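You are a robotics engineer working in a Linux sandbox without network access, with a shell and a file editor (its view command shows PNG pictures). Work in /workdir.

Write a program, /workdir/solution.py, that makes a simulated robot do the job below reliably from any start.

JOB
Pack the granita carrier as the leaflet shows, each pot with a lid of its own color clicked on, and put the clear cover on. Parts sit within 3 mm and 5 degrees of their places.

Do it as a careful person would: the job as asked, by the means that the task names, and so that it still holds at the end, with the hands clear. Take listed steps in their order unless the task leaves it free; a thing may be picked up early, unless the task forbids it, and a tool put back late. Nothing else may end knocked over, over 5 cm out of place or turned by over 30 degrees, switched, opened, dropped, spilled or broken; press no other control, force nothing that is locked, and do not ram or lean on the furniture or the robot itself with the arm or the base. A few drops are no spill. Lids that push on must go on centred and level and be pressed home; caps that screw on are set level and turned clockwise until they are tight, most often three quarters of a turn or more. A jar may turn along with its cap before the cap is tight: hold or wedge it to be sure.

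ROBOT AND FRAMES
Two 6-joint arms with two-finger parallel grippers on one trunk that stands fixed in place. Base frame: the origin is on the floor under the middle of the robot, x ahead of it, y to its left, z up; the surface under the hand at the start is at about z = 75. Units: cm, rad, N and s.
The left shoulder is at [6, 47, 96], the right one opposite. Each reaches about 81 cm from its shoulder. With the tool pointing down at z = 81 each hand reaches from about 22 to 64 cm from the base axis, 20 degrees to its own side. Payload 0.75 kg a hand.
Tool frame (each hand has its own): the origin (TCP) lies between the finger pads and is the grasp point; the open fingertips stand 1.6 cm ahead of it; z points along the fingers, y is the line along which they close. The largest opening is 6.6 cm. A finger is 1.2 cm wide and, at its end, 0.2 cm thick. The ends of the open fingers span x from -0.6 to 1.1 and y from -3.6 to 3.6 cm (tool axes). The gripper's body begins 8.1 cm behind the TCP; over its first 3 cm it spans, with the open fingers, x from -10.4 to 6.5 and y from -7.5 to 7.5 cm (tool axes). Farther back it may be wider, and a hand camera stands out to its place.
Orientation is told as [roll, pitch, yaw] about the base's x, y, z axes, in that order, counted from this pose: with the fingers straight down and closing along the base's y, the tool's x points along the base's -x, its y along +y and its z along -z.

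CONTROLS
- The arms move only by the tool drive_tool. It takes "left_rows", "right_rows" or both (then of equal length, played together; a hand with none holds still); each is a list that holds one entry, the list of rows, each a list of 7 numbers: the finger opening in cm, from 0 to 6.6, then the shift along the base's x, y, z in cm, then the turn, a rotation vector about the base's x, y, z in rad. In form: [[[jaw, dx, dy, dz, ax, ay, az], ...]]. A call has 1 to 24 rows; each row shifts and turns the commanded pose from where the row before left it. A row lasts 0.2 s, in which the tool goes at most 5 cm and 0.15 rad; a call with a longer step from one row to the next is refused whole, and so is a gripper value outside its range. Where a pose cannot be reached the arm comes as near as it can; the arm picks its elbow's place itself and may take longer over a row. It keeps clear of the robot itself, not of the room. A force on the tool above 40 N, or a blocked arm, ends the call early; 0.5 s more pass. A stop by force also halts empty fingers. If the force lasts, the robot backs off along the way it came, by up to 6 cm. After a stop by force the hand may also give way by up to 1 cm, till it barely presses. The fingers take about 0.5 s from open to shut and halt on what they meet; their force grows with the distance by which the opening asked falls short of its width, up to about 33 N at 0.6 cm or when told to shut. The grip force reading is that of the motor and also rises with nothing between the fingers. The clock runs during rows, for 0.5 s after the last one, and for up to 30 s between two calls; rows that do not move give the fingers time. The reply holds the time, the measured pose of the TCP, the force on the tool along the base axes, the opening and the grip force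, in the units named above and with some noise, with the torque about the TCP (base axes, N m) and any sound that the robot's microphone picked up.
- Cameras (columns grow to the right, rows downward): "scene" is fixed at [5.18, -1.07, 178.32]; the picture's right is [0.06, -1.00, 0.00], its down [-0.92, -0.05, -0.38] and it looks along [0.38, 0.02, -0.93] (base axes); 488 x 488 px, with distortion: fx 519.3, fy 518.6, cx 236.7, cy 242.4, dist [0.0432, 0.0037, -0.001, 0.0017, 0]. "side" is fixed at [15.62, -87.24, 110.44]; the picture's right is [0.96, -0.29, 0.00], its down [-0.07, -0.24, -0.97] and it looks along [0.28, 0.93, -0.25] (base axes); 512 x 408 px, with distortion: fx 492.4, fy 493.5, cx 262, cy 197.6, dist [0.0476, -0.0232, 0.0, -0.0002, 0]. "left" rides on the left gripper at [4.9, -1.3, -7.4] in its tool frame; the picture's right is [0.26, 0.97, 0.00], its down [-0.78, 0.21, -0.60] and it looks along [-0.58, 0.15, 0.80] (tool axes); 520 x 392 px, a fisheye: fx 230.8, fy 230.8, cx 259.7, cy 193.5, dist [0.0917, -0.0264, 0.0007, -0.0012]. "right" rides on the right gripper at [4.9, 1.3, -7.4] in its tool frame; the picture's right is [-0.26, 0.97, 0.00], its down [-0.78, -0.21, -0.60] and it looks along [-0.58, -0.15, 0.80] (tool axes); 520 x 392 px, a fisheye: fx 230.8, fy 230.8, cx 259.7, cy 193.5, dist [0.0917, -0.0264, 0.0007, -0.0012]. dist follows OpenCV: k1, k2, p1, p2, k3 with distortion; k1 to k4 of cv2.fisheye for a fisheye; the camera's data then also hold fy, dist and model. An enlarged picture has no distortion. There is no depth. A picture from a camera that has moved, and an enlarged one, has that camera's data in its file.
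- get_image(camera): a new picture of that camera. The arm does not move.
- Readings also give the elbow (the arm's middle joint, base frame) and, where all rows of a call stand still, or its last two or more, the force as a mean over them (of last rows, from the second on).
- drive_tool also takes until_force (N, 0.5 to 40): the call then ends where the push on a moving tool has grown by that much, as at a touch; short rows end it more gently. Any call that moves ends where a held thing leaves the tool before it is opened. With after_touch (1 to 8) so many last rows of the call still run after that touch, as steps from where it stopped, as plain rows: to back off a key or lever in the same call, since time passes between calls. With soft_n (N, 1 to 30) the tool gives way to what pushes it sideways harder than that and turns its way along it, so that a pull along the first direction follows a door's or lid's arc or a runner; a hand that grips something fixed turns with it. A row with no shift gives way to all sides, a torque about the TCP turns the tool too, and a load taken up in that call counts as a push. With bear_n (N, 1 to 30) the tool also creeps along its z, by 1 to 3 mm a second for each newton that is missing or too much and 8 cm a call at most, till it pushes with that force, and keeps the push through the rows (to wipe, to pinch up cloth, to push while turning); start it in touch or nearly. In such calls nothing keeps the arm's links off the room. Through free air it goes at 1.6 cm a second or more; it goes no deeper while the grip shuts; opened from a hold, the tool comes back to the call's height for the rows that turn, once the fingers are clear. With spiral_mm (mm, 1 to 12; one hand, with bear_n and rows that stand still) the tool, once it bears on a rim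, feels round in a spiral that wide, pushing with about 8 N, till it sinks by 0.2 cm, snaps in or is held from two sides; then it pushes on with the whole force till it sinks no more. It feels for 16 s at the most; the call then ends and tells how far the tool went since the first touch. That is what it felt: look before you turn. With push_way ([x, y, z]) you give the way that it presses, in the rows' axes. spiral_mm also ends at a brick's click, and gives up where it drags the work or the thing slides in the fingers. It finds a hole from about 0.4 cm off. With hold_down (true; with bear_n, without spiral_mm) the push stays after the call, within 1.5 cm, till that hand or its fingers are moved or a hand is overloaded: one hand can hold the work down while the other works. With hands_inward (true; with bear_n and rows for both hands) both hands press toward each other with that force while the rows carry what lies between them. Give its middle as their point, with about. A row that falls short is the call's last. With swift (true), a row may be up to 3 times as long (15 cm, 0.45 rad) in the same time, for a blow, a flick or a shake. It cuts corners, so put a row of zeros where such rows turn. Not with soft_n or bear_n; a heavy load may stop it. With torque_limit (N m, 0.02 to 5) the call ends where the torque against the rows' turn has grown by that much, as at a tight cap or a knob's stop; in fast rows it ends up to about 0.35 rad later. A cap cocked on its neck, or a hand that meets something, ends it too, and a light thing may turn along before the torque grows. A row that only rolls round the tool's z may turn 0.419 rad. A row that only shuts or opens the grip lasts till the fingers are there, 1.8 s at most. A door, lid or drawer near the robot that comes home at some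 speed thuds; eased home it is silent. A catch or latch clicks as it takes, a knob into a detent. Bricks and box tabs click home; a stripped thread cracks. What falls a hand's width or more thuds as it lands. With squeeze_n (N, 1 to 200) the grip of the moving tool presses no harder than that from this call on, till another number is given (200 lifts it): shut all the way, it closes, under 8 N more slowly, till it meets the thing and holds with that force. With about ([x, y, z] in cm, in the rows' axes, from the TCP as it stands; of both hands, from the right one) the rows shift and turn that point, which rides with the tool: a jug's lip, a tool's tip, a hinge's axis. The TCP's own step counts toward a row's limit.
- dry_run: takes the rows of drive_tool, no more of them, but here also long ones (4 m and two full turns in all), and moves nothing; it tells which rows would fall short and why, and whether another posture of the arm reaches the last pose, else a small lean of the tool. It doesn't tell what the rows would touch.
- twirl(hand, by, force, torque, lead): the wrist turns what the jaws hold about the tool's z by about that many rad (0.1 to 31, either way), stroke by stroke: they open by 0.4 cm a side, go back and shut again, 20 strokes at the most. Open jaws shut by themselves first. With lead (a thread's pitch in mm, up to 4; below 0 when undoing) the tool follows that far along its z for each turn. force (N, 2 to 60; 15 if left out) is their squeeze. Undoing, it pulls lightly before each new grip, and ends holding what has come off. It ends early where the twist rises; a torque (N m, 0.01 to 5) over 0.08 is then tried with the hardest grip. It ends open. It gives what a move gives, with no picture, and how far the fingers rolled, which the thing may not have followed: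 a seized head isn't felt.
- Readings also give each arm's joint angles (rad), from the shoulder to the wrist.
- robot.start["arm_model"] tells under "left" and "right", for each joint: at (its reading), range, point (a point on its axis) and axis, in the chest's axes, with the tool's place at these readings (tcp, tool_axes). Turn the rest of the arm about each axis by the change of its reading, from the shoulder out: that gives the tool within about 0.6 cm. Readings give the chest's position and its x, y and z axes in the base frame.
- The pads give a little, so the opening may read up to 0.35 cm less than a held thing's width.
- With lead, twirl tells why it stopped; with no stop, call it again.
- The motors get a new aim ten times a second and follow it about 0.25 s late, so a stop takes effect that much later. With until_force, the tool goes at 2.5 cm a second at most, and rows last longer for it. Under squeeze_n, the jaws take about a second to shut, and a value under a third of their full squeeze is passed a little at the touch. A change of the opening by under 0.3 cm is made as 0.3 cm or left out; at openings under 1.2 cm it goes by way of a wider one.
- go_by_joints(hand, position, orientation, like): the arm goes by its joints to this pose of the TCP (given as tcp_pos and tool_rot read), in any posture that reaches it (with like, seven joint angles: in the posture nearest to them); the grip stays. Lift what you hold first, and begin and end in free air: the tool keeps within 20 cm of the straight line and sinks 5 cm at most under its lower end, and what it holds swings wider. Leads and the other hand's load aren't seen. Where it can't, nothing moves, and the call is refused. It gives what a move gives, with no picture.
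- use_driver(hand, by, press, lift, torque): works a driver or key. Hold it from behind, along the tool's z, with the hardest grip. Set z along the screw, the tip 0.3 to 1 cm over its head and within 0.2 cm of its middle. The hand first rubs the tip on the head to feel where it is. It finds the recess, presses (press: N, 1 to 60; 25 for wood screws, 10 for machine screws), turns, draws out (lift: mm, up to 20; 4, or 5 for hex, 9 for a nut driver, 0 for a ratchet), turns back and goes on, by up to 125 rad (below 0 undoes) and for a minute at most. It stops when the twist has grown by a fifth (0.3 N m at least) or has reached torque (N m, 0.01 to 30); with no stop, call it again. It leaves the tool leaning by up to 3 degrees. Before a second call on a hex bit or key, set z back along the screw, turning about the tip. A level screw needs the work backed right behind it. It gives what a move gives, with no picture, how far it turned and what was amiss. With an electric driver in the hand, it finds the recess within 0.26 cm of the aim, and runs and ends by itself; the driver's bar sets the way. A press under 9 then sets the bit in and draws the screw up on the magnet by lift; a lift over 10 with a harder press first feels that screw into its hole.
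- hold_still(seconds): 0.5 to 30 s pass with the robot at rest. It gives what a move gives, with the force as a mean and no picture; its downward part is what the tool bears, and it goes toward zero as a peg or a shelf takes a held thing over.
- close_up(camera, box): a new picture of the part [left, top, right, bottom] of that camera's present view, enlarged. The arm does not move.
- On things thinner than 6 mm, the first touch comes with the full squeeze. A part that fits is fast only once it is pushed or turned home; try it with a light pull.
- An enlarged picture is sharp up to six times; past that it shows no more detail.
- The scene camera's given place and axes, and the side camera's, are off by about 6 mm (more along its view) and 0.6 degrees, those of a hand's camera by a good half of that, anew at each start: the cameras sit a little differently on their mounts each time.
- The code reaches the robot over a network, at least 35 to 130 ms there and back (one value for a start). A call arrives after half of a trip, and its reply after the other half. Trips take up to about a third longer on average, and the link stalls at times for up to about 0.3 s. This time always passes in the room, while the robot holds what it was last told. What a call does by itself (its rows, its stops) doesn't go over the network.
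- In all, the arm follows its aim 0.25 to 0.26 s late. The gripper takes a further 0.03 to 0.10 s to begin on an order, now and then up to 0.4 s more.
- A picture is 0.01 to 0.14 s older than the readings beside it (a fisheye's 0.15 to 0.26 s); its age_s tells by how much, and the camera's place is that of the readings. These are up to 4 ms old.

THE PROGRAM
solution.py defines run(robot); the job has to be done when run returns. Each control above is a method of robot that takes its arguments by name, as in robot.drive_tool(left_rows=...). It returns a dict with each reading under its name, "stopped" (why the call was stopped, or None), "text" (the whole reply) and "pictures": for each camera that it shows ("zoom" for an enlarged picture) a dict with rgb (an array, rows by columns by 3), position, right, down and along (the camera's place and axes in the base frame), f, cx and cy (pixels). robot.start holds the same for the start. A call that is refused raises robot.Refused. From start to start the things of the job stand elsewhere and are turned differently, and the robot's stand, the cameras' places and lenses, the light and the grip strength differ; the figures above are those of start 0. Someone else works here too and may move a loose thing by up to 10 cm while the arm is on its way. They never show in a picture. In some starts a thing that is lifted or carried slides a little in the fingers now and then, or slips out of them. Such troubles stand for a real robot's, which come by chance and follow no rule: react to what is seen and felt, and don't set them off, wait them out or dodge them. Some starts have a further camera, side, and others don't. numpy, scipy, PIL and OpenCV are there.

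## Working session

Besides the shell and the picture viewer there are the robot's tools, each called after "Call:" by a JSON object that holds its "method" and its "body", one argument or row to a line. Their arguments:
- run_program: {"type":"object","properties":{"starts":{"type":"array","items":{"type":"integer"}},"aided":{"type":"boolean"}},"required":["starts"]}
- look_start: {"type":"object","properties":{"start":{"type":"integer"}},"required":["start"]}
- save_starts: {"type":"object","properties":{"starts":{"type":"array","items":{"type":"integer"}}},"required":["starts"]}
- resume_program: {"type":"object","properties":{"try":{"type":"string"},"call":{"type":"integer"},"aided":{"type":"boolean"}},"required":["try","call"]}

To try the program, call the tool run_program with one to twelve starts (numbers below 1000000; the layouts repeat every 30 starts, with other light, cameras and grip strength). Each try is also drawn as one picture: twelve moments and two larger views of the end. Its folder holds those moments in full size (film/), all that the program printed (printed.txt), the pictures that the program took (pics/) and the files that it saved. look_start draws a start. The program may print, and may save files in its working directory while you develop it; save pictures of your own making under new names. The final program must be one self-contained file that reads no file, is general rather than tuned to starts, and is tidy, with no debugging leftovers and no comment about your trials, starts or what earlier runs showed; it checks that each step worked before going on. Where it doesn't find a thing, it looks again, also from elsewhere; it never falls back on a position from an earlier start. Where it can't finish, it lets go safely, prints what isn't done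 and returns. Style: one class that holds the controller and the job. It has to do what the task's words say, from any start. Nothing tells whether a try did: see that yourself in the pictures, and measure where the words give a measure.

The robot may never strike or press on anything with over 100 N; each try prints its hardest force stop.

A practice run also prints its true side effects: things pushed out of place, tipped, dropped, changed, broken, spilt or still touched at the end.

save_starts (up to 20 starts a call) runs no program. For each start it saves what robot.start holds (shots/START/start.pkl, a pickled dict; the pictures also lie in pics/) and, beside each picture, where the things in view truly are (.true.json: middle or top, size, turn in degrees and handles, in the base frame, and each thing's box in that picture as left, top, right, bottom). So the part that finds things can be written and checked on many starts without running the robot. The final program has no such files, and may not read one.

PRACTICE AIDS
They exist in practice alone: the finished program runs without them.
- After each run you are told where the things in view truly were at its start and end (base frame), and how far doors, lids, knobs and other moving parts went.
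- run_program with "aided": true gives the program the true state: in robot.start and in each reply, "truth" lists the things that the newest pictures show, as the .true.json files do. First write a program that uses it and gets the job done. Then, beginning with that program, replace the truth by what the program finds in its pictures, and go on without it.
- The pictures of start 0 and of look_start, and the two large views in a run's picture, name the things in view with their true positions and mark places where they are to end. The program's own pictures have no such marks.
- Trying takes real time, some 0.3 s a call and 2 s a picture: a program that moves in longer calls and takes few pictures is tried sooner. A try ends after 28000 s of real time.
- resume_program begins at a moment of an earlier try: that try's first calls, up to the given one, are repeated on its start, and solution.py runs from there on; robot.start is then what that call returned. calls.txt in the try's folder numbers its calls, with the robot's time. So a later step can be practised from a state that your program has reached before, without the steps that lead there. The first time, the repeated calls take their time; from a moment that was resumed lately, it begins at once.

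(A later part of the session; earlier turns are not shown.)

```bash
cd /workdir && ls && wc -l src/*.py && cat src/a_geometry.py src/b_shapes.py
```

```text
__pycache__
dev.py
devrun.py
kin0.py
lib.py
models0.py
mont.py
o1.txt
o2.txt
pics
poses.pkl
runs
shots
show.py
solution.py
src
start0
t1.py
t10.py
t11.py
t12.py
t13.py
t14.py
t2.py
t3.py
t4.py
t5.py
t6.py
t7.py
t8.py
t9.py
truths.py
   96 src/a_geometry.py
  122 src/b_shapes.py
  202 src/c_things.py
  171 src/d_vision.py
  106 src/e_search.py
   22 src/f_paths.py
  131 src/g_control.py
  850 total
import functools
import itertools
from types import SimpleNamespace as Record

import cv2
import numpy as np
from scipy.ndimage import map_coordinates, gaussian_filter1d
from scipy.spatial import ConvexHull
from scipy.spatial.transform import Rotation

# ----------------------------------------------------------------------------
# Rigid motions (cm, rad); a pose is a 4 x 4 matrix
# ----------------------------------------------------------------------------

DEG = np.pi / 180
TABLE = 75.0


def pose(shift=(0, 0, 0), turn=(0, 0, 0)):
    T = np.eye(4)
    T[:3, :3] = cv2.Rodrigues(np.array(turn, float))[0]
    T[:3, 3] = shift
    return T


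def planar(x, y, z, yaw=0.0):
    return pose((x, y, z), (0, 0, yaw))


def inverse(T):
    out = np.eye(4)
    out[:3, :3] = T[:3, :3].T
    out[:3, 3] = -T[:3, :3].T @ T[:3, 3]
    return out


def apply(T, points):
    return np.asarray(points, float) @ T[:3, :3].T + T[:3, 3]


def turn_of(T):
    return Rotation.from_matrix(T[:3, :3]).as_rotvec()


def twist(T):
    return np.r_[T[:3, 3], turn_of(T)]


def gap(A, B):
    """Shift and turn, in the outer frame, that lead from pose A to pose B."""
    return np.r_[B[:3, 3] - A[:3, 3], turn_of(B @ inverse(A))]


def nudged(T, step):
    """Pose T after a shift and a turn about its own origin, given in the outer frame."""
    out = pose(turn=step[3:]) @ T
    out[:3, 3] = T[:3, 3] + step[:3]
    return out


def raised(T, height):
    return pose((0, 0, height)) @ T


def yaw_of(T):
    return np.arctan2(T[1, 0], T[0, 0])


def tilt_of(T):
    return np.arccos(np.clip(T[2, 2], -1, 1))


def wrapped(angle, period=2 * np.pi):
    return (angle + period / 2) % period - period / 2


def norm(v):
    return np.linalg.norm(v, axis=-1)


def spread(shift, turn):
    """Six standard deviations from a shift (cm) and a turn (degrees), each one or three values."""
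    return np.r_[np.broadcast_to(shift, 3), np.broadcast_to(turn, 3) * DEG]


def frame(T, parent=None, **more):
    return Record(T=T, parent=parent, **more)


def chain(node):
    return [] if node is None else [node] + chain(node.parent)


def world(node):
    return node.T if node.parent is None else world(node.parent) @ node.T


# ----------------------------------------------------------------------------
# Shapes: every thing is a list of coloured convex solids
# ----------------------------------------------------------------------------

PAINT = dict(table=(185, 185, 185), white=(225, 225, 222), grey=(150, 155, 165), black=(50, 50, 52),
             blue=(52, 78, 122), teal=(62, 165, 175), wood=(170, 130, 86),
             red=(185, 52, 57), green=(97, 160, 68), yellow=(215, 170, 42))
PAINTS = list(PAINT)
FIRST_HUE = PAINTS.index("blue")
FLAVOURS = ("red", "green", "yellow")
LOG_PAINT = np.log(np.array(list(PAINT.values())) + 12.0)


def solid(paint, corners, pitch=0.35):
    """A convex solid with its face planes and with points spaced along its edges."""
    hull = ConvexHull(np.array(corners, float))
    points, tangents, faces = [], [], []
    for face, (triangle, others) in enumerate(zip(hull.simplices, hull.neighbors)):
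        for k, other in enumerate(others):
            normals = hull.equations[[face, other], :3]
            if other > face and normals[0] @ normals[1] < 0.99995:
                a, b = hull.points[np.delete(triangle, k)]
                count = max(1, round(norm(b - a) / pitch))
                points += list(a + np.outer((np.arange(count) + 0.5) / count, b - a))
                tangents += [(b - a) / norm(b - a)] * count
                faces += [normals] * count
    vertices = hull.points[hull.vertices]
    low, high = vertices.min(0), vertices.max(0)
    distinct = np.unique(hull.equations.round(4) + 0.0, axis=0, return_index=True)[1]
    return Record(paint=PAINTS.index(paint), planes=hull.equations[distinct], vertices=vertices,
                  low=low, high=high, middle=(low + high) / 2, radius=norm(vertices - (low + high) / 2).max(),
                  points=np.array(points), tangents=np.array(tangents), faces=np.array(faces))


def block(paint, xs, ys, zs, bevel=(0, 0, 0)):
    """A box whose upper edges across x and y and whose upright edges may be bevelled."""
    (x0, x1), (y0, y1), (z0, z1), (bx, by, bz) = sorted(xs), sorted(ys), zs, bevel
    corners = []
    for z, dx, dy in ((z0, 0, 0), (z1 - max(bx, by), 0, 0), (z1, bx, by)):
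        for (x, sx), (y, sy) in itertools.product(((x0 + dx, 1), (x1 - dx, -1)), ((y0 + dy, 1), (y1 - dy, -1))):
            corners += [(x + sx * bz * a, y + sy * bz * b, z) for a, b in ((0, 1), (0.3, 0.3), (1, 0))]
    return solid(paint, np.unique(np.round(corners, 4), axis=0))


def turned(paint, *rings):
    """A round solid from (radius, height) rings."""
    angles = np.arange(32) * np.pi / 16
    return solid(paint, [(1.003 * r * np.cos(a), 1.003 * r * np.sin(a), z) for r, z in rings for a in angles], 0.45)


def rounded(paint, xs, ys, zs, radius):
    """A box with all edges rounded."""
    ways = np.array([w for w in itertools.product((0, 1), repeat=3) if any(w)], float)
    ways *= 1.03 / norm(ways)[:, None] * np.where(ways.sum(1) == 1, 1 / 1.03, 1)[:, None]
    middle, half = np.mean([xs, ys, zs], 1), np.ptp([xs, ys, zs], axis=1) / 2
    return solid(paint, [middle + np.multiply(signs, half - radius + radius * way)
                         for signs in itertools.product((-1, 1), repeat=3) for way in ways])


def bounds(solids):
    return np.min([part.low for part in solids], 0), np.max([part.high for part in solids], 0)


def pierces(middle, radius, rays):
    return np.flatnonzero(middle @ middle - np.maximum(rays @ middle, 0) ** 2 < radius ** 2)


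def cast(things, origin, rays):
    """Depth, paint and owner of what each ray from the origin meets first."""
    depth = np.full(len(rays), np.inf)
    paint = np.zeros(len(rays), int)
    owner = np.full(len(rays), -1)
    for index, thing in enumerate(things):
        back = inverse(world(thing))
        start, ways = apply(back, origin), rays @ back[:3, :3].T
        low, high = bounds(thing.shape)
        close = pierces((low + high) / 2 - start, norm(high - low) / 2, ways)
        for part in thing.shape if len(close) else ():
            near = close[pierces(part.middle - start, part.radius, ways[close])]
            if not len(near):
                continue
            rate = part.planes[:, :3] @ ways[near].T
            rate[rate == 0] = 1e-12
            cross = -(part.planes[:, :3] @ start + part.planes[:, 3])[:, None] / rate
            enter = np.where(rate < 0, cross, -np.inf).max(0)
            hit = (enter > 0) & (enter < np.where(rate > 0, cross, np.inf).min(0)) & (enter < depth[near])
            depth[near[hit]], paint[near[hit]], owner[near[hit]] = enter[hit], part.paint, index
    return depth, paint, owner


def clearance(poses, points, things, cap=2.0):
    """For each pose of a cloud of points: how far it keeps from the table and the things, up to cap."""
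    poses = np.reshape(poses, (-1, 4, 4))
    cloud = (points @ poses[:, :3, :3].transpose(0, 2, 1) + poses[:, None, :3, 3]).reshape(-1, 3)
    room = np.minimum(cloud[:, 2] - TABLE, cap)
    for thing in things:
        T, (low, high) = world(thing), bounds(thing.hull)
        corners = apply(T, list(itertools.product(*zip(low, high))))
        near = np.flatnonzero(cloud[:, 2] < corners[:, 2].max() + cap)
        near = near[((cloud[near] > corners.min(0) - cap) & (cloud[near] < corners.max(0) + cap)).all(1)]
        local = apply(inverse(T), cloud[near])
        for part in thing.hull if len(near) else ():
            beyond = norm(np.maximum(np.maximum(part.low - local, local - part.high), 0))
            inner = beyond < cap
            depth = (local[inner] @ part.planes[:, :3].T + part.planes[:, 3]).max(1, initial=-np.inf)
            depth = np.where(beyond[inner] > 0, np.maximum(depth, beyond[inner]), depth)
            room[near[inner]] = np.minimum(room[near[inner]], depth)
    return room.reshape(len(poses), -1).min(1)


def skin(solids, pitch):
    """Points about a pitch apart on the edges and faces of solids."""
    points = []
    for part in solids:
        for a, b, c in part.vertices[ConvexHull(part.vertices).simplices]:
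            count = int(max(norm(a - b), norm(b - c), norm(c - a)) / pitch * 2) + 1
            points += [(i * a + j * b + (count - i - j) * c) / count
                       for i in range(count + 1) for j in range(count + 1 - i)]
    points = np.vstack([part.vertices for part in solids] + [part.points for part in solids] + [points])
    kept = np.unique(np.floor(points / pitch), axis=0, return_index=True)[1]
    return points[kept]
```

```bash
cd /workdir && cat src/c_things.py
```

```text
# ----------------------------------------------------------------------------
# The things of the job. Each has its origin in the middle of its foot, x along its length.
# The carrier's y points to its spoon pocket.
# ----------------------------------------------------------------------------

FLOOR, RIM, LEDGE = 1.0, 4.2, 3.2
CELLS = [(x, y) for y in (1.9, -4.1) for x in (-6.0, 0.0, 6.0)]
RACK_SLOTS = (("long divider", 0, 0), ("short divider", -6.65, -4.84), ("short divider", 6.65, -4.84))
LEAFLET_LEAN = pose(turn=(60 * DEG, 0, 0))
PANEL, PANEL_SCALE = np.array([10.2, 5.4]), 0.41
SIGNS = (-1, 1)


def carrier_shape():
    parts = [block("blue", (-11.2, 11.2), (-6.9, 6.9), (0, FLOOR)),
             block("white", (-11.2, 11.2), (4.7, 5.1), (FLOOR, 4.0), (0, 0.05, 0))]
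    for s in SIGNS:
        for x, y, heights in ((12.2, 7.85, (0, RIM)), (12.7, 8.4, (2.7, LEDGE))):
            end = ((11.2, y), (x - 0.6, y), (x - 0.18, y - 0.18), (x, y - 0.6))
            parts.append(solid("blue", [(s * a, t * b, z) for t in SIGNS for z in heights for a, b in end]))
            parts.append(block("blue", (-11.2, 11.2), (s * 6.9, s * y), heights))
        parts.append(block("white", (s * 8.8, s * 9.2), (-6.9, 4.7), (FLOOR, 4.0), (0.05, 0, 0)))
        corner = ((11.2, FLOOR), (11.2, 4.0), (6.18, FLOOR), (6.18, 3.8), (6.38, 4.0))
        parts.append(solid("white", [(s * x, y, z) for y in (5.1, 6.9) for x, z in corner]))
        for t in SIGNS:
            rib = t * np.array([0.26, 0.6])
            parts.append(block("white", (s * 8.8, s * 8.3), rib - 1.1, (FLOOR, 3.8), (0, 0.1, 0)))
            parts += [block("white", rib + 3 * s, ys, (FLOOR, 3.8), (0.1, 0, 0)) for ys in ((4.2, 4.7), (-6.9, -6.4))]
    return parts


def rack_shape():
    parts = [block("wood", (-13.45, 13.45), (-6.25, 1.4), (0, 1.2), (0, 0, 0.6))]
    for name, x, y in RACK_SLOTS:
        reach = 9.4 if name == "long divider" else 6.4
        parts += [block("wood", (x - reach, x + reach), (y + s * 0.28, y + s * 0.65), (1.2, 1.95)) for s in SIGNS]
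    return parts


def divider_shape(spans, whole, notched):
    return ([block("grey", (spans[0][0], spans[-1][1]), (-0.2, 0.2), whole)]
            + [block("grey", span, (-0.2, 0.2), notched) for span in spans])


def pot_shape(colour):
    levels = ((colour, 0, 2.97), ("white", 2.97, 3.76), (colour, 3.76, 5.4))
    return [turned(paint, *[(2.11 + 0.24 * z / 5.4, z) for z in heights]) for paint, *heights in levels]


def handle_shape():
    return ([rounded("blue", (-4.48, 4.48), (-0.68, 0.68), (7.2, 8.6), 0.3)]
            + [rounded("blue", (s * 3.2, s * 4.42), (-0.61, 0.61), (5.8, 7.7), 0.18) for s in SIGNS])


def leaflet_shape(layout=()):
    """The leaning board with its picture of the carrier from above, and with the lids in that if they are known."""
    def printed(paint, corners, layer):
        flat = [(*(PANEL + PANEL_SCALE * np.array(corner)), z) for corner in corners for z in (0, 0.01 * layer)]
        return solid(paint, apply(LEAFLET_LEAN, flat))

    board = solid("white", apply(LEAFLET_LEAN, list(itertools.product((-21.2, 21.2), (0, 30), (-0.3, 0)))), 1.0)
    parts = [board, printed("blue", itertools.product((-12.7, 12.7), (-8.4, 8.4)), 1)]
    parts += [printed("teal", itertools.product((s * 9.3, s * 11.1), (-6.7, 4.5)), 2) for s in SIGNS]
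    parts += [printed("white", itertools.product((s * 6.2, s * 11.2), (4.7, 6.9)), 2) for s in SIGNS]
    parts.append(printed("wood", itertools.product((-6, 6), (5.2, 6.8)), 2))
    circle = 2.7 * np.c_[np.cos(np.arange(12) * np.pi / 6), np.sin(np.arange(12) * np.pi / 6)]
    return parts + [printed(colour, cell + circle, 2) for cell, colour in zip(CELLS, layout)]


@functools.cache
def kind(name, colour=None):
    """Shape, collision hull and grip data of a kind of thing.

    period: the turn after which it looks the same (0 if round); width: what the fingers close on;
    pad: height at which the pads take it; spots: where along its length; squeeze: N; give: play of the open fingers.
    """
    def made(shape, hull=None, period=np.pi, **grip):
        hull = hull or [solid("table", np.vstack([part.vertices for part in shape]))]
        return dict(name=name, colour=colour, shape=shape, hull=hull, period=period,
                    height=bounds(hull)[1][2], points=skin(hull, 1.0), **grip)

    if name == "carrier":
        return made(carrier_shape(), carrier_shape(), 2 * np.pi, paint="blue")
    if name == "rack":
        return made(rack_shape(), rack_shape(), 2 * np.pi, paint="wood")
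    if name == "leaflet":
        return made(leaflet_shape(), leaflet_shape()[:1], 2 * np.pi, paint="blue")
    if name == "long divider":
        shape = divider_shape(((-8.75, -3.28), (-2.72, 2.72), (3.28, 8.75)), (0, 1.6), (1.6, 3.2))
        return made(shape, paint="grey", width=0.4, pad=2.1, spots=(0, 1.5, 4.5, 6), squeeze=33, give=1.6)
    if name == "short divider":
        shape = divider_shape(((-5.75, -0.27), (0.27, 5.75)), (1.6, 3.2), (0, 1.6))
        return made(shape, paint="grey", width=0.4, pad=2.1, spots=(-2.4, 2.4, 3.2), squeeze=33, give=1.6)
    if name == "freezer pack":
        shape = [rounded("teal", (-5.58, 5.58), (-0.89, 0.89), (0, 6.2), 0.28)]
        hull = [block("teal", (-5.6, 5.6), (-0.9, 0.9), (0, 6.2))]
        return made(shape, hull, paint="teal", width=1.8, pad=4.7, spots=(0, 1.5, 3), squeeze=33, give=1.4)
    if name == "spoon packet":
        shape = [block("wood", (-6, 6), (-0.8, 0.8), (0, 5.6))]
        return made(shape, paint="wood", width=1.6, pad=4.4, spots=(0, 1.5, 3, 4.5), squeeze=15, give=1.4)
    if name == "pot":
        return made(pot_shape(colour), period=0, paint=colour, width=4.6, pad=4.3, spots=(0,), squeeze=15, give=1.4)
    if name == "lid":
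        shape = [turned(colour, (2.67, 0), (2.67, 1.25), (2.1, 1.7))]
        return made(shape, period=0, paint=colour, width=5.35, pad=0.95, spots=(0,), squeeze=15, give=1.25)
    hull = [block("table", (-12.65, 12.65), (-8.3, 8.3), (0, 5.8)), block("blue", (-4.5, 4.5), (-0.7, 0.7), (5.8, 8.6))]
    return made(handle_shape(), hull, paint="blue", width=1.4, pad=7.8, spots=(0, 1), squeeze=33, give=2.0)


def make_thing(name, colour=None, T=np.eye(4), parent=None):
    return frame(T.copy(), parent, **kind(name, colour))


def label(thing):
    return f"{thing.colour} {thing.name}" if thing.colour else thing.name


# ----------------------------------------------------------------------------
# The gripper, in the tool's frame, and the arm
# ----------------------------------------------------------------------------

PAD = np.array([0.35, 0, 1.0])
HAND_LENGTH, UPPER_ARM, FOREARM = 19.98, np.array([5.955, 0, 30.0]), 30.0
JOINT_AXES = (2, 1, 1, 2, 1, 2)
JOINT_LOW = np.array([-3.05, -1.81, 0.2, -3.05, -1.83, -3.05])
JOINT_HIGH = np.array([3.05, 1.22, 3.1, 3.05, 2.2, 3.05])


@functools.cache
def finger_tip(s):
    section = ((1.6, (-0.15, 0.86), (0, 0.1)), (-4.6, (-2.35, 2.1), (0.6, 2.85)))
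    return [solid("black", [(x, s * y, z) for z, xs, ys in section for x in xs for y in ys], 0.12)]


@functools.cache
def finger_root(s):
    bulge = [(1.7 + 1.3 * np.cos(a), s * y, -4.9 + 1.6 * np.sin(a))
             for a in np.arange(8) * np.pi / 4 for y in (0.45, 3.1)]
    return [solid("black", bulge), block("black", (-2.7, 1.9), (s * 0.4, s * 3.2), (-8.1, -4.5))]


@functools.cache
def hand_body():
    return [block("black", (-2.3, 2.1), (-7.6, 7.6), (-10.8, -8.0)),
            block("black", (-12, -3), (-2.4, 2.4), (-14.2, -9.8)),
            block("black", (-3.3, 3.3), (-3.3, 3.3), (-23, -10.8))]


@functools.cache
def hand_points(opening):
    """Points on the fingers, on the gripper's body and on its camera."""
    camera = block("black", (4.6, 6.7), (-2.4, 2.4), (-9.4, -7.4))
    points = [skin(hand_body(), 2.4), skin([camera], 1.3)]
    for s in SIGNS:
        fine, coarse = skin(finger_tip(s), 0.4), skin(finger_tip(s) + finger_root(s), 1.3)
        points.append(np.r_[fine[fine[:, 2] > -1.0], coarse[coarse[:, 2] <= -1.0]] + (0, s * opening / 2, 0))
    return np.vstack(points)


@functools.cache
def limb(length):
    return [block("black", (-3.2, 3.2), (-3.6, 3.6), (-3, length + 3))]


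def links(shoulder, q):
    """Poses of the six joints and of the tool."""
    origins = (shoulder, (0, 0, 0), UPPER_ARM, (0, 0, FOREARM), (0, 0, 0), (0, 0, 0))
    steps = [pose(origin, np.eye(3)[axis] * angle) for origin, axis, angle in zip(origins, JOINT_AXES, q)]
    return list(itertools.accumulate(steps + [pose((0, 0, HAND_LENGTH))], np.matmul))


def forward(shoulder, q):
    return links(shoulder, q)[-1]


def jacobian(shoulder, q):
    *joints, tool = links(shoulder, q)
    axes = np.array([T[:3, axis] for T, axis in zip(joints, JOINT_AXES)])
    return np.c_[np.cross(axes, [tool[:3, 3] - T[:3, 3] for T in joints]), axes].T


def wrist_of(T):
    return T[..., :3, 3] - HAND_LENGTH * T[..., :3, 2]


def joints_for(shoulder, T):
    """Joint angles, with the elbow up and the wrist bent down, for one tool pose or a stack of them."""
    x, y, z = np.moveaxis(wrist_of(T) - shoulder, -1, 0)
    upper, crank = norm(UPPER_ARM), np.arctan2(UPPER_ARM[0], UPPER_ARM[2])
    bend = np.arccos(np.clip((x * x + y * y + z * z - upper ** 2 - FOREARM ** 2) / (2 * upper * FOREARM), -1, 1))
    waist = np.arctan2(y, x)
    pitch = np.arctan2(np.hypot(x, y), z) - np.arctan2(FOREARM * np.sin(bend), upper + FOREARM * np.cos(bend))
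    M = Rotation.from_euler("ZY", np.stack([waist, pitch + bend], -1)).inv().as_matrix() @ T[..., :3, :3]
    return np.stack([waist, pitch - crank, bend + crank, np.arctan2(M[..., 1, 2], M[..., 0, 2]),
                     np.arccos(np.clip(M[..., 2, 2], -1, 1)), np.arctan2(M[..., 2, 1], -M[..., 2, 0])], -1)


def leaning(heading, lean):
    """The tool with level jaws, its fingers leaning from straight down toward a heading."""
    return pose(turn=(0, 0, heading)) @ pose(turn=(0, np.pi - lean, 0))
```

```bash
cd /workdir && cat src/d_vision.py src/e_search.py
```

```text
# ----------------------------------------------------------------------------
# Cameras, and fitting the outlines of shapes to their pictures
# ----------------------------------------------------------------------------

def camera_pose(picture):
    T = np.eye(4)
    T[:3, :3] = Rotation.from_matrix(np.c_[picture["right"], picture["down"], picture["along"]]).as_matrix()
    T[:3, 3] = picture["position"]
    return T


def make_view(picture, camera):
    rgb = picture["rgb"].astype(np.float32)
    return Record(camera=camera, rgb=rgb, size=np.array(rgb.shape[1::-1]), dist=picture.get("dist"),
                  focal=np.array([picture["f"], picture.get("fy", picture["f"])]),
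                  centre=np.array([picture["cx"], picture["cy"]]), fisheye=picture.get("model") == "fisheye",
                  tint=None, hues=None)


def fisheye_radius(k, angle):
    return angle * np.polyval([k[3], k[2], k[1], k[0], 1], angle ** 2)


def distorted(k, xy):
    x, y = xy[..., 0], xy[..., 1]
    r2 = np.minimum(x * x + y * y, 1.0)
    gain = np.polyval([k[4], k[1], k[0], 1], r2)
    return np.stack([x * gain + 2 * k[2] * x * y + k[3] * (r2 + 2 * x * x),
                     y * gain + 2 * k[3] * x * y + k[2] * (r2 + 2 * y * y)], -1)


def project(view, points):
    """Pixels of points that are given in the camera's frame."""
    if view.fisheye:
        r = np.maximum(norm(points[..., :2]), 1e-9)
        angle = np.minimum(np.arctan2(r, points[..., 2]), 1.6)
        xy = points[..., :2] * (fisheye_radius(view.dist, angle) / r)[..., None]
    else:
        xy = points[..., :2] / np.maximum(points[..., 2:], 1e-3)
        if view.dist is not None:
            xy = distorted(view.dist, xy)
    return xy * view.focal + view.centre


def pixels(view, points):
    return project(view, apply(inverse(world(view.camera)), points))


def sight(view, uv):
    """Unit rays, in the base frame, through pixels."""
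    xy = (uv - view.centre) / view.focal
    if view.fisheye:
        r, table = np.maximum(norm(xy), 1e-9), np.linspace(0, 1.6, 400)
        angle = np.interp(r, fisheye_radius(view.dist, table), table)
        rays = np.c_[xy * (np.sin(angle) / r)[:, None], np.cos(angle)]
    else:
        ideal = xy
        for _ in range(0 if view.dist is None else 4):
            ideal = ideal + xy - distorted(view.dist, ideal)
        rays = np.c_[ideal, np.ones(len(xy))]
    return rays / norm(rays)[:, None] @ world(view.camera)[:3, :3].T


def in_picture(view, uv, margin=3):
    inside = ((uv > margin) & (uv < view.size - 1 - margin)).all(-1)
    return inside & (norm((uv - view.centre) / view.focal) < 1.12) if view.fisheye else inside


def outline(view, thing, things):
    """The visible outline points of a thing, with the change of colour that is expected across each."""
    T, eye = world(thing), world(view.camera)[:3, 3]
    local_eye = apply(inverse(T), eye)
    rows = []
    for part in thing.shape:
        facing = np.einsum("nki,ni->nk", part.faces, local_eye - part.points) > 0
        rim = facing[:, 0] != facing[:, 1]
        rows.append(np.c_[part.points[rim], part.tangents[rim], part.faces[rim].sum(1), np.full(rim.sum(), part.paint)])
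    rows = np.vstack(rows)
    rows = rows[in_picture(view, pixels(view, apply(T, rows[:, :3])))]
    uv, along, out = (pixels(view, apply(T, rows[:, :3] + step)) for step in (0, 0.01 * rows[:, 3:6], 0.01 * rows[:, 6:9]))
    normal = (along - uv)[:, ::-1] * [1, -1]
    normal *= (np.sign(((out - uv) * normal).sum(1)) / np.maximum(norm(normal), 1e-9))[:, None]
    reach = norm(apply(T, rows[:, :3]) - eye)
    probes = np.vstack([uv + offset * normal for offset in (-2.0, -0.3, 0.3, 2.5)])
    depth, paint, owner = (a.reshape(4, -1) for a in cast(things, eye, sight(view, probes)))
    own = [t is thing for t in things].index(True)
    keep = ((owner[1] == own) & (paint[0] == rows[:, 9]) & (paint[1] == rows[:, 9]) & (paint[2] == paint[3])
            & (depth[1] > reach - 0.6) & (depth[2] > reach - 0.15))
    change = LOG_PAINT[paint[2]] - LOG_PAINT[paint[1]]
    change -= 0.6 * change.mean(1, keepdims=True)
    keep &= norm(change) > 0.2
    return rows[keep, :3], uv[keep], normal[keep], change[keep]


def trace(view, thing, things, reach, most=500):
    """For outline points of a thing: the best three edges that the picture has across each."""
    found = outline(view, thing, things)
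    chosen = np.linspace(0, len(found[0]) - 1, min(most, len(found[0]))).astype(int)
    points, uv, normal, change = (a[chosen] for a in found)
    if not len(points):
        return None
    steps = np.arange(-reach - 3, reach + 3.01, 0.5)
    grid = uv[:, None] + steps[:, None] * normal[:, None]
    side = (normal[:, ::-1] * [1, -1])[:, None]
    colours = sum(cv2.remap(view.rgb, (grid + k * side).astype(np.float32), None, cv2.INTER_LINEAR,
                            borderMode=cv2.BORDER_REPLICATE) for k in (-1, 0, 1)) / 3
    slope = 2 * gaussian_filter1d(colours, 1.6, axis=1, order=1)
    log_slope = slope / (gaussian_filter1d(colours, 4.0, axis=1) + 12)
    log_slope -= 0.6 * log_slope.mean(2, keepdims=True)
    size = norm(change)[:, None]
    response = np.einsum("nkc,nc->nk", log_slope, change) / size
    likeness = np.clip(response / (norm(log_slope) + 1e-6), 0, 1)
    quality = np.clip(response / size / 0.14, 0, 1) * likeness ** 3
    strength = norm(gaussian_filter1d(colours ** 2, 1.6, axis=1, order=1)) * (response > 0) * likeness
    left, mid, right = strength[:, :-2], strength[:, 1:-1], strength[:, 2:]
    peak = (mid > left) & (mid >= right) & in_picture(view, grid[:, 1:-1], 1) & (abs(steps[1:-1]) <= reach + 1)
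    score = np.where(peak & (quality[:, 1:-1] > 0.2), quality[:, 1:-1], 0)
    offset = steps[1:-1] + 0.25 * (left - right) / np.minimum(left - 2 * mid + right, -1e-6)
    best = np.argsort(-score * (1 - 0.3 * abs(steps[1:-1]) / reach), axis=1)[:, :3]
    score, offset = np.take_along_axis(score, best, 1), np.take_along_axis(offset, best, 1)
    return Record(view=view, thing=thing, points=points, normal=normal, score=score,
                  across=(uv * normal).sum(1)[:, None] + np.where(score > 0, offset, 0))


def misfit(edges, free):
    """Distances (px) from outline points to their edges, and the derivatives by the free frames."""
    view, T = edges.view, world(edges.thing)
    eye = world(view.camera)
    points = apply(T, edges.points)
    local = apply(inverse(eye), points)
    level = (project(view, local + 0.002 * np.r_[np.zeros((1, 3)), np.eye(3)][:, None]) * edges.normal).sum(2)
    gradient = (level[1:] - level[0]).T / 0.002 @ eye[:3, :3].T
    J = np.zeros((len(points), 6 * len(free)))
    for k, (node, _) in enumerate(free):
        sign = any(node is n for n in chain(edges.thing)) - any(node is n for n in chain(view.camera))
        if sign:
            N = world(node)
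            moment = np.cross(points - N[:3, 3], gradient)
            J[:, 6 * k:6 * k + 6] = sign * np.c_[gradient @ N[:3, :3], moment @ N[:3, :3]]
    return edges.across - level[0][:, None], J


def fit(views, targets, things, free, reaches=(12, 5, 3)):
    """Moves the free frames, each within its spread, till the targets' outlines lie on the pictures' edges.

    Returns the information matrix of the frames and, per target, how much of its outline was found.
    """
    origins = [node.T.copy() for node, _ in free]
    prior = np.diag(np.concatenate([1 / np.maximum(sigma, 1e-5) ** 2 for _, sigma in free]))
    for reach in reaches:
        traces = [edges for view in views for thing in targets if (edges := trace(view, thing, things, reach))]
        for width in np.geomspace(0.6 * reach, max(0.2 * reach, 0.7), 5):
            H = prior.copy()
            g = prior @ np.concatenate([twist(inverse(node.T) @ T) for (node, _), T in zip(free, origins)])
            for edges in traces:
                error, J = misfit(edges, free)
                belief = edges.score * np.exp(-0.5 * (error / width) ** 2)
                belief /= belief.sum(1, keepdims=True) + 0.15
                weight = 1 / (1.0 + 0.5 * width ** 2)
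                H += weight * J.T @ (J * belief.sum(1)[:, None])
                g += weight * J.T @ (belief * error).sum(1)
            step = np.linalg.solve(H, g).reshape(-1, 6)
            for (node, _), move in zip(free, step):
                node.T = node.T @ pose(move[:3], move[3:])
    tally = np.zeros((len(targets), 2))
    for edges in traces:
        close = (abs(misfit(edges, free)[0]) < 1.2) & (edges.score > 0)
        tally[[t is edges.thing for t in targets].index(True)] += close.any(1).sum(), len(close)
    return Record(information=H, found=tally[:, 0], share=tally[:, 0] / np.maximum(tally[:, 1], 1), traces=traces)



# ----------------------------------------------------------------------------
# Finding things by their colours
# ----------------------------------------------------------------------------

GRID = 0.4
AREA = np.stack(np.meshgrid(np.arange(16, 96, GRID), np.arange(-62, 56, GRID), indexing="ij"), -1)


def chroma(logs):
    return (logs[..., 0] - logs[..., 2]) / 2 ** 0.5 + 1j * (logs @ [-1, 2, -1]) / 6 ** 0.5


def table_tint(view):
    """The colour that the grey table has in a picture: the commonest bright and nearly neutral one."""
    spots = AREA[25:130:2, 50:235:2].reshape(-1, 2)
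    uv = pixels(view, np.c_[spots, np.full(len(spots), TABLE)])
    colours = view.rgb[tuple(uv[in_picture(view, uv)].round().astype(int).T[::-1])]
    if len(colours) < 50:
        return np.array(PAINT["table"], float)
    colours = colours[colours.sum(1) >= np.percentile(colours.sum(1), 40)]
    tints = chroma(np.log(colours + 12))
    samples = tints[::len(tints) // 60 + 1]
    alike = abs(tints - samples[:, None]) < 0.05
    return np.median(colours[alike[np.argmax(alike.sum(1) * np.maximum(0.45 - abs(samples), 0.01))]], 0)


def hues(view):
    """Per pixel the paint whose hue it has, or 0 where it is white, grey or black."""
    if view.hues is None:
        balanced = cv2.GaussianBlur(view.rgb, (0, 0), 0.7) * PAINT["table"] / view.tint
        tint = chroma(np.log(balanced + 12))
        nearest = abs(np.angle(tint[..., None] / chroma(LOG_PAINT[FIRST_HUE:]))).argmin(2)
        view.hues = np.where(abs(tint) > 0.19, nearest + FIRST_HUE, 0)
    return view.hues


def footprint(corners, yaw):
    """A matched filter: what lies inside the outline counts, and what lies just round it counts against."""
    size = int(norm(corners).max() / GRID) + 5
    inside = np.zeros((2 * size + 1,) * 2, np.uint8)
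    turned_corners = corners @ pose(turn=(0, 0, yaw))[:2, :2].T / GRID + size
    cv2.fillConvexPoly(inside, cv2.convexHull((16 * turned_corners[:, ::-1]).round().astype(np.int32)), 1, shift=4)
    around = cv2.dilate(inside, disc(1.3)) - inside
    return (inside / inside.sum() - 0.7 * around / around.sum()).astype(np.float32)


def disc(radius):
    return cv2.getStructuringElement(cv2.MORPH_ELLIPSE, (2 * int(radius / GRID) + 1,) * 2)


def guesses(view, thing, others, most, rest=np.eye(4)):
    """Poses on the table, likeliest first, at which the picture has the thing's colour in about its outline."""
    printed = thing.name == "leaflet"
    corners = apply(rest, np.vstack([part.vertices for part in thing.shape if PAINTS[part.paint] == thing.paint]))
    middle = (corners.min(0) + corners.max(0)) / 2
    mask = hues(view) > 0 if printed else hues(view) == PAINTS.index(thing.paint)
    expected = cast(others, world(view.camera)[:3, 3], sight(view, np.c_[columns, rows].astype(float)))[1]
    mask[rows, columns] = expected != hues(view)[rows, columns]
    levels = middle[2] + np.ptp(corners[:, 2]) * np.array([0] if printed else [-0.2, 0.5])
    maps = [pixels(view, np.dstack([AREA, np.full(AREA.shape[:2], TABLE + z)])).astype(np.float32) for z in levels]
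    seen = np.mean([cv2.remap(mask.astype(np.float32), uv, None, cv2.INTER_LINEAR) for uv in maps], 0)
    if thing.name != "carrier":
        expanse = cv2.blur(seen, (int(15 / GRID),) * 2) > 0.8
        seen[cv2.dilate(expanse.astype(np.uint8), disc(9)) > 0] *= 0.3 if thing.paint == "wood" or printed else 1
    if printed:
        yaws = np.arange(-130, -49, 10) * DEG
    else:
        yaws = np.zeros(1) if thing.period == 0 and tilt_of(rest) < 0.1 else np.arange(0, 180, 7.5) * DEG
    scores = np.array([cv2.filter2D(seen, -1, footprint((corners - middle)[:, :2], yaw)) for yaw in yaws])
    best, found = scores.max(0), []
    while len(found) < most and best.max() > 0.2:
        i, j = np.unravel_index(best.argmax(), best.shape)
        for half_turn in (0, np.pi) if thing.period > np.pi and not printed else (0,):
            found.append(planar(*AREA[i, j], TABLE, yaws[scores[:, i, j].argmax()] + half_turn)
                         @ pose((-middle[0], -middle[1], 0)) @ rest)
        best[norm(AREA - AREA[i, j]) < 0.5 * np.ptp(corners[:, :2], axis=0).max()] = 0
    return found


def judge(view, thing, things):
    """How well the picture's colours bear a thing out.

    match: the share of its visible colour that is right; spill: the share of its surround that has its colour
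    for no other reason; visible: the share of it that is in view.
    """
    eye, (low, high) = world(view.camera)[:3, 3], bounds([part for part in thing.shape if part.paint >= FIRST_HUE])
    uv = pixels(view, apply(world(thing), list(itertools.product(*zip(low - 0.8, high + 0.8)))))
    first, last = np.maximum(uv.min(0), -view.size / 2), np.minimum(uv.max(0), 1.5 * view.size)
    step = max(np.sqrt(np.prod(np.maximum(last - first, 1)) / 3000), 0.7)
    grid = np.stack(np.meshgrid(*[np.arange(a, max(b, a + 1), step) for a, b in zip(first, last)]), -1)
    uv = grid.reshape(-1, 2)
    rays = sight(view, uv)
    depth, own, _ = cast([thing], eye, rays)
    behind, without, _ = cast([other for other in things if other is not thing], eye, rays)
    inside = in_picture(view, uv)
    seen = hues(view)[tuple(np.where(inside[:, None], uv, 0).round().astype(int).T[::-1])]
    coloured = own >= FIRST_HUE
    near = cv2.dilate(coloured.reshape(grid.shape[:2]).astype(np.uint8), np.ones((7, 7), np.uint8)).ravel() > 0
    shown = coloured & inside & (depth < behind)
    around = near & ~coloured & inside & (without != PAINTS.index(thing.paint))
    return Record(match=(seen == own)[shown].sum() / max(shown.sum(), 1),
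                  spill=(seen == PAINTS.index(thing.paint))[around].sum() / max(around.sum(), 1),
                  visible=shown.sum() / max(coloured.sum(), 1))
```

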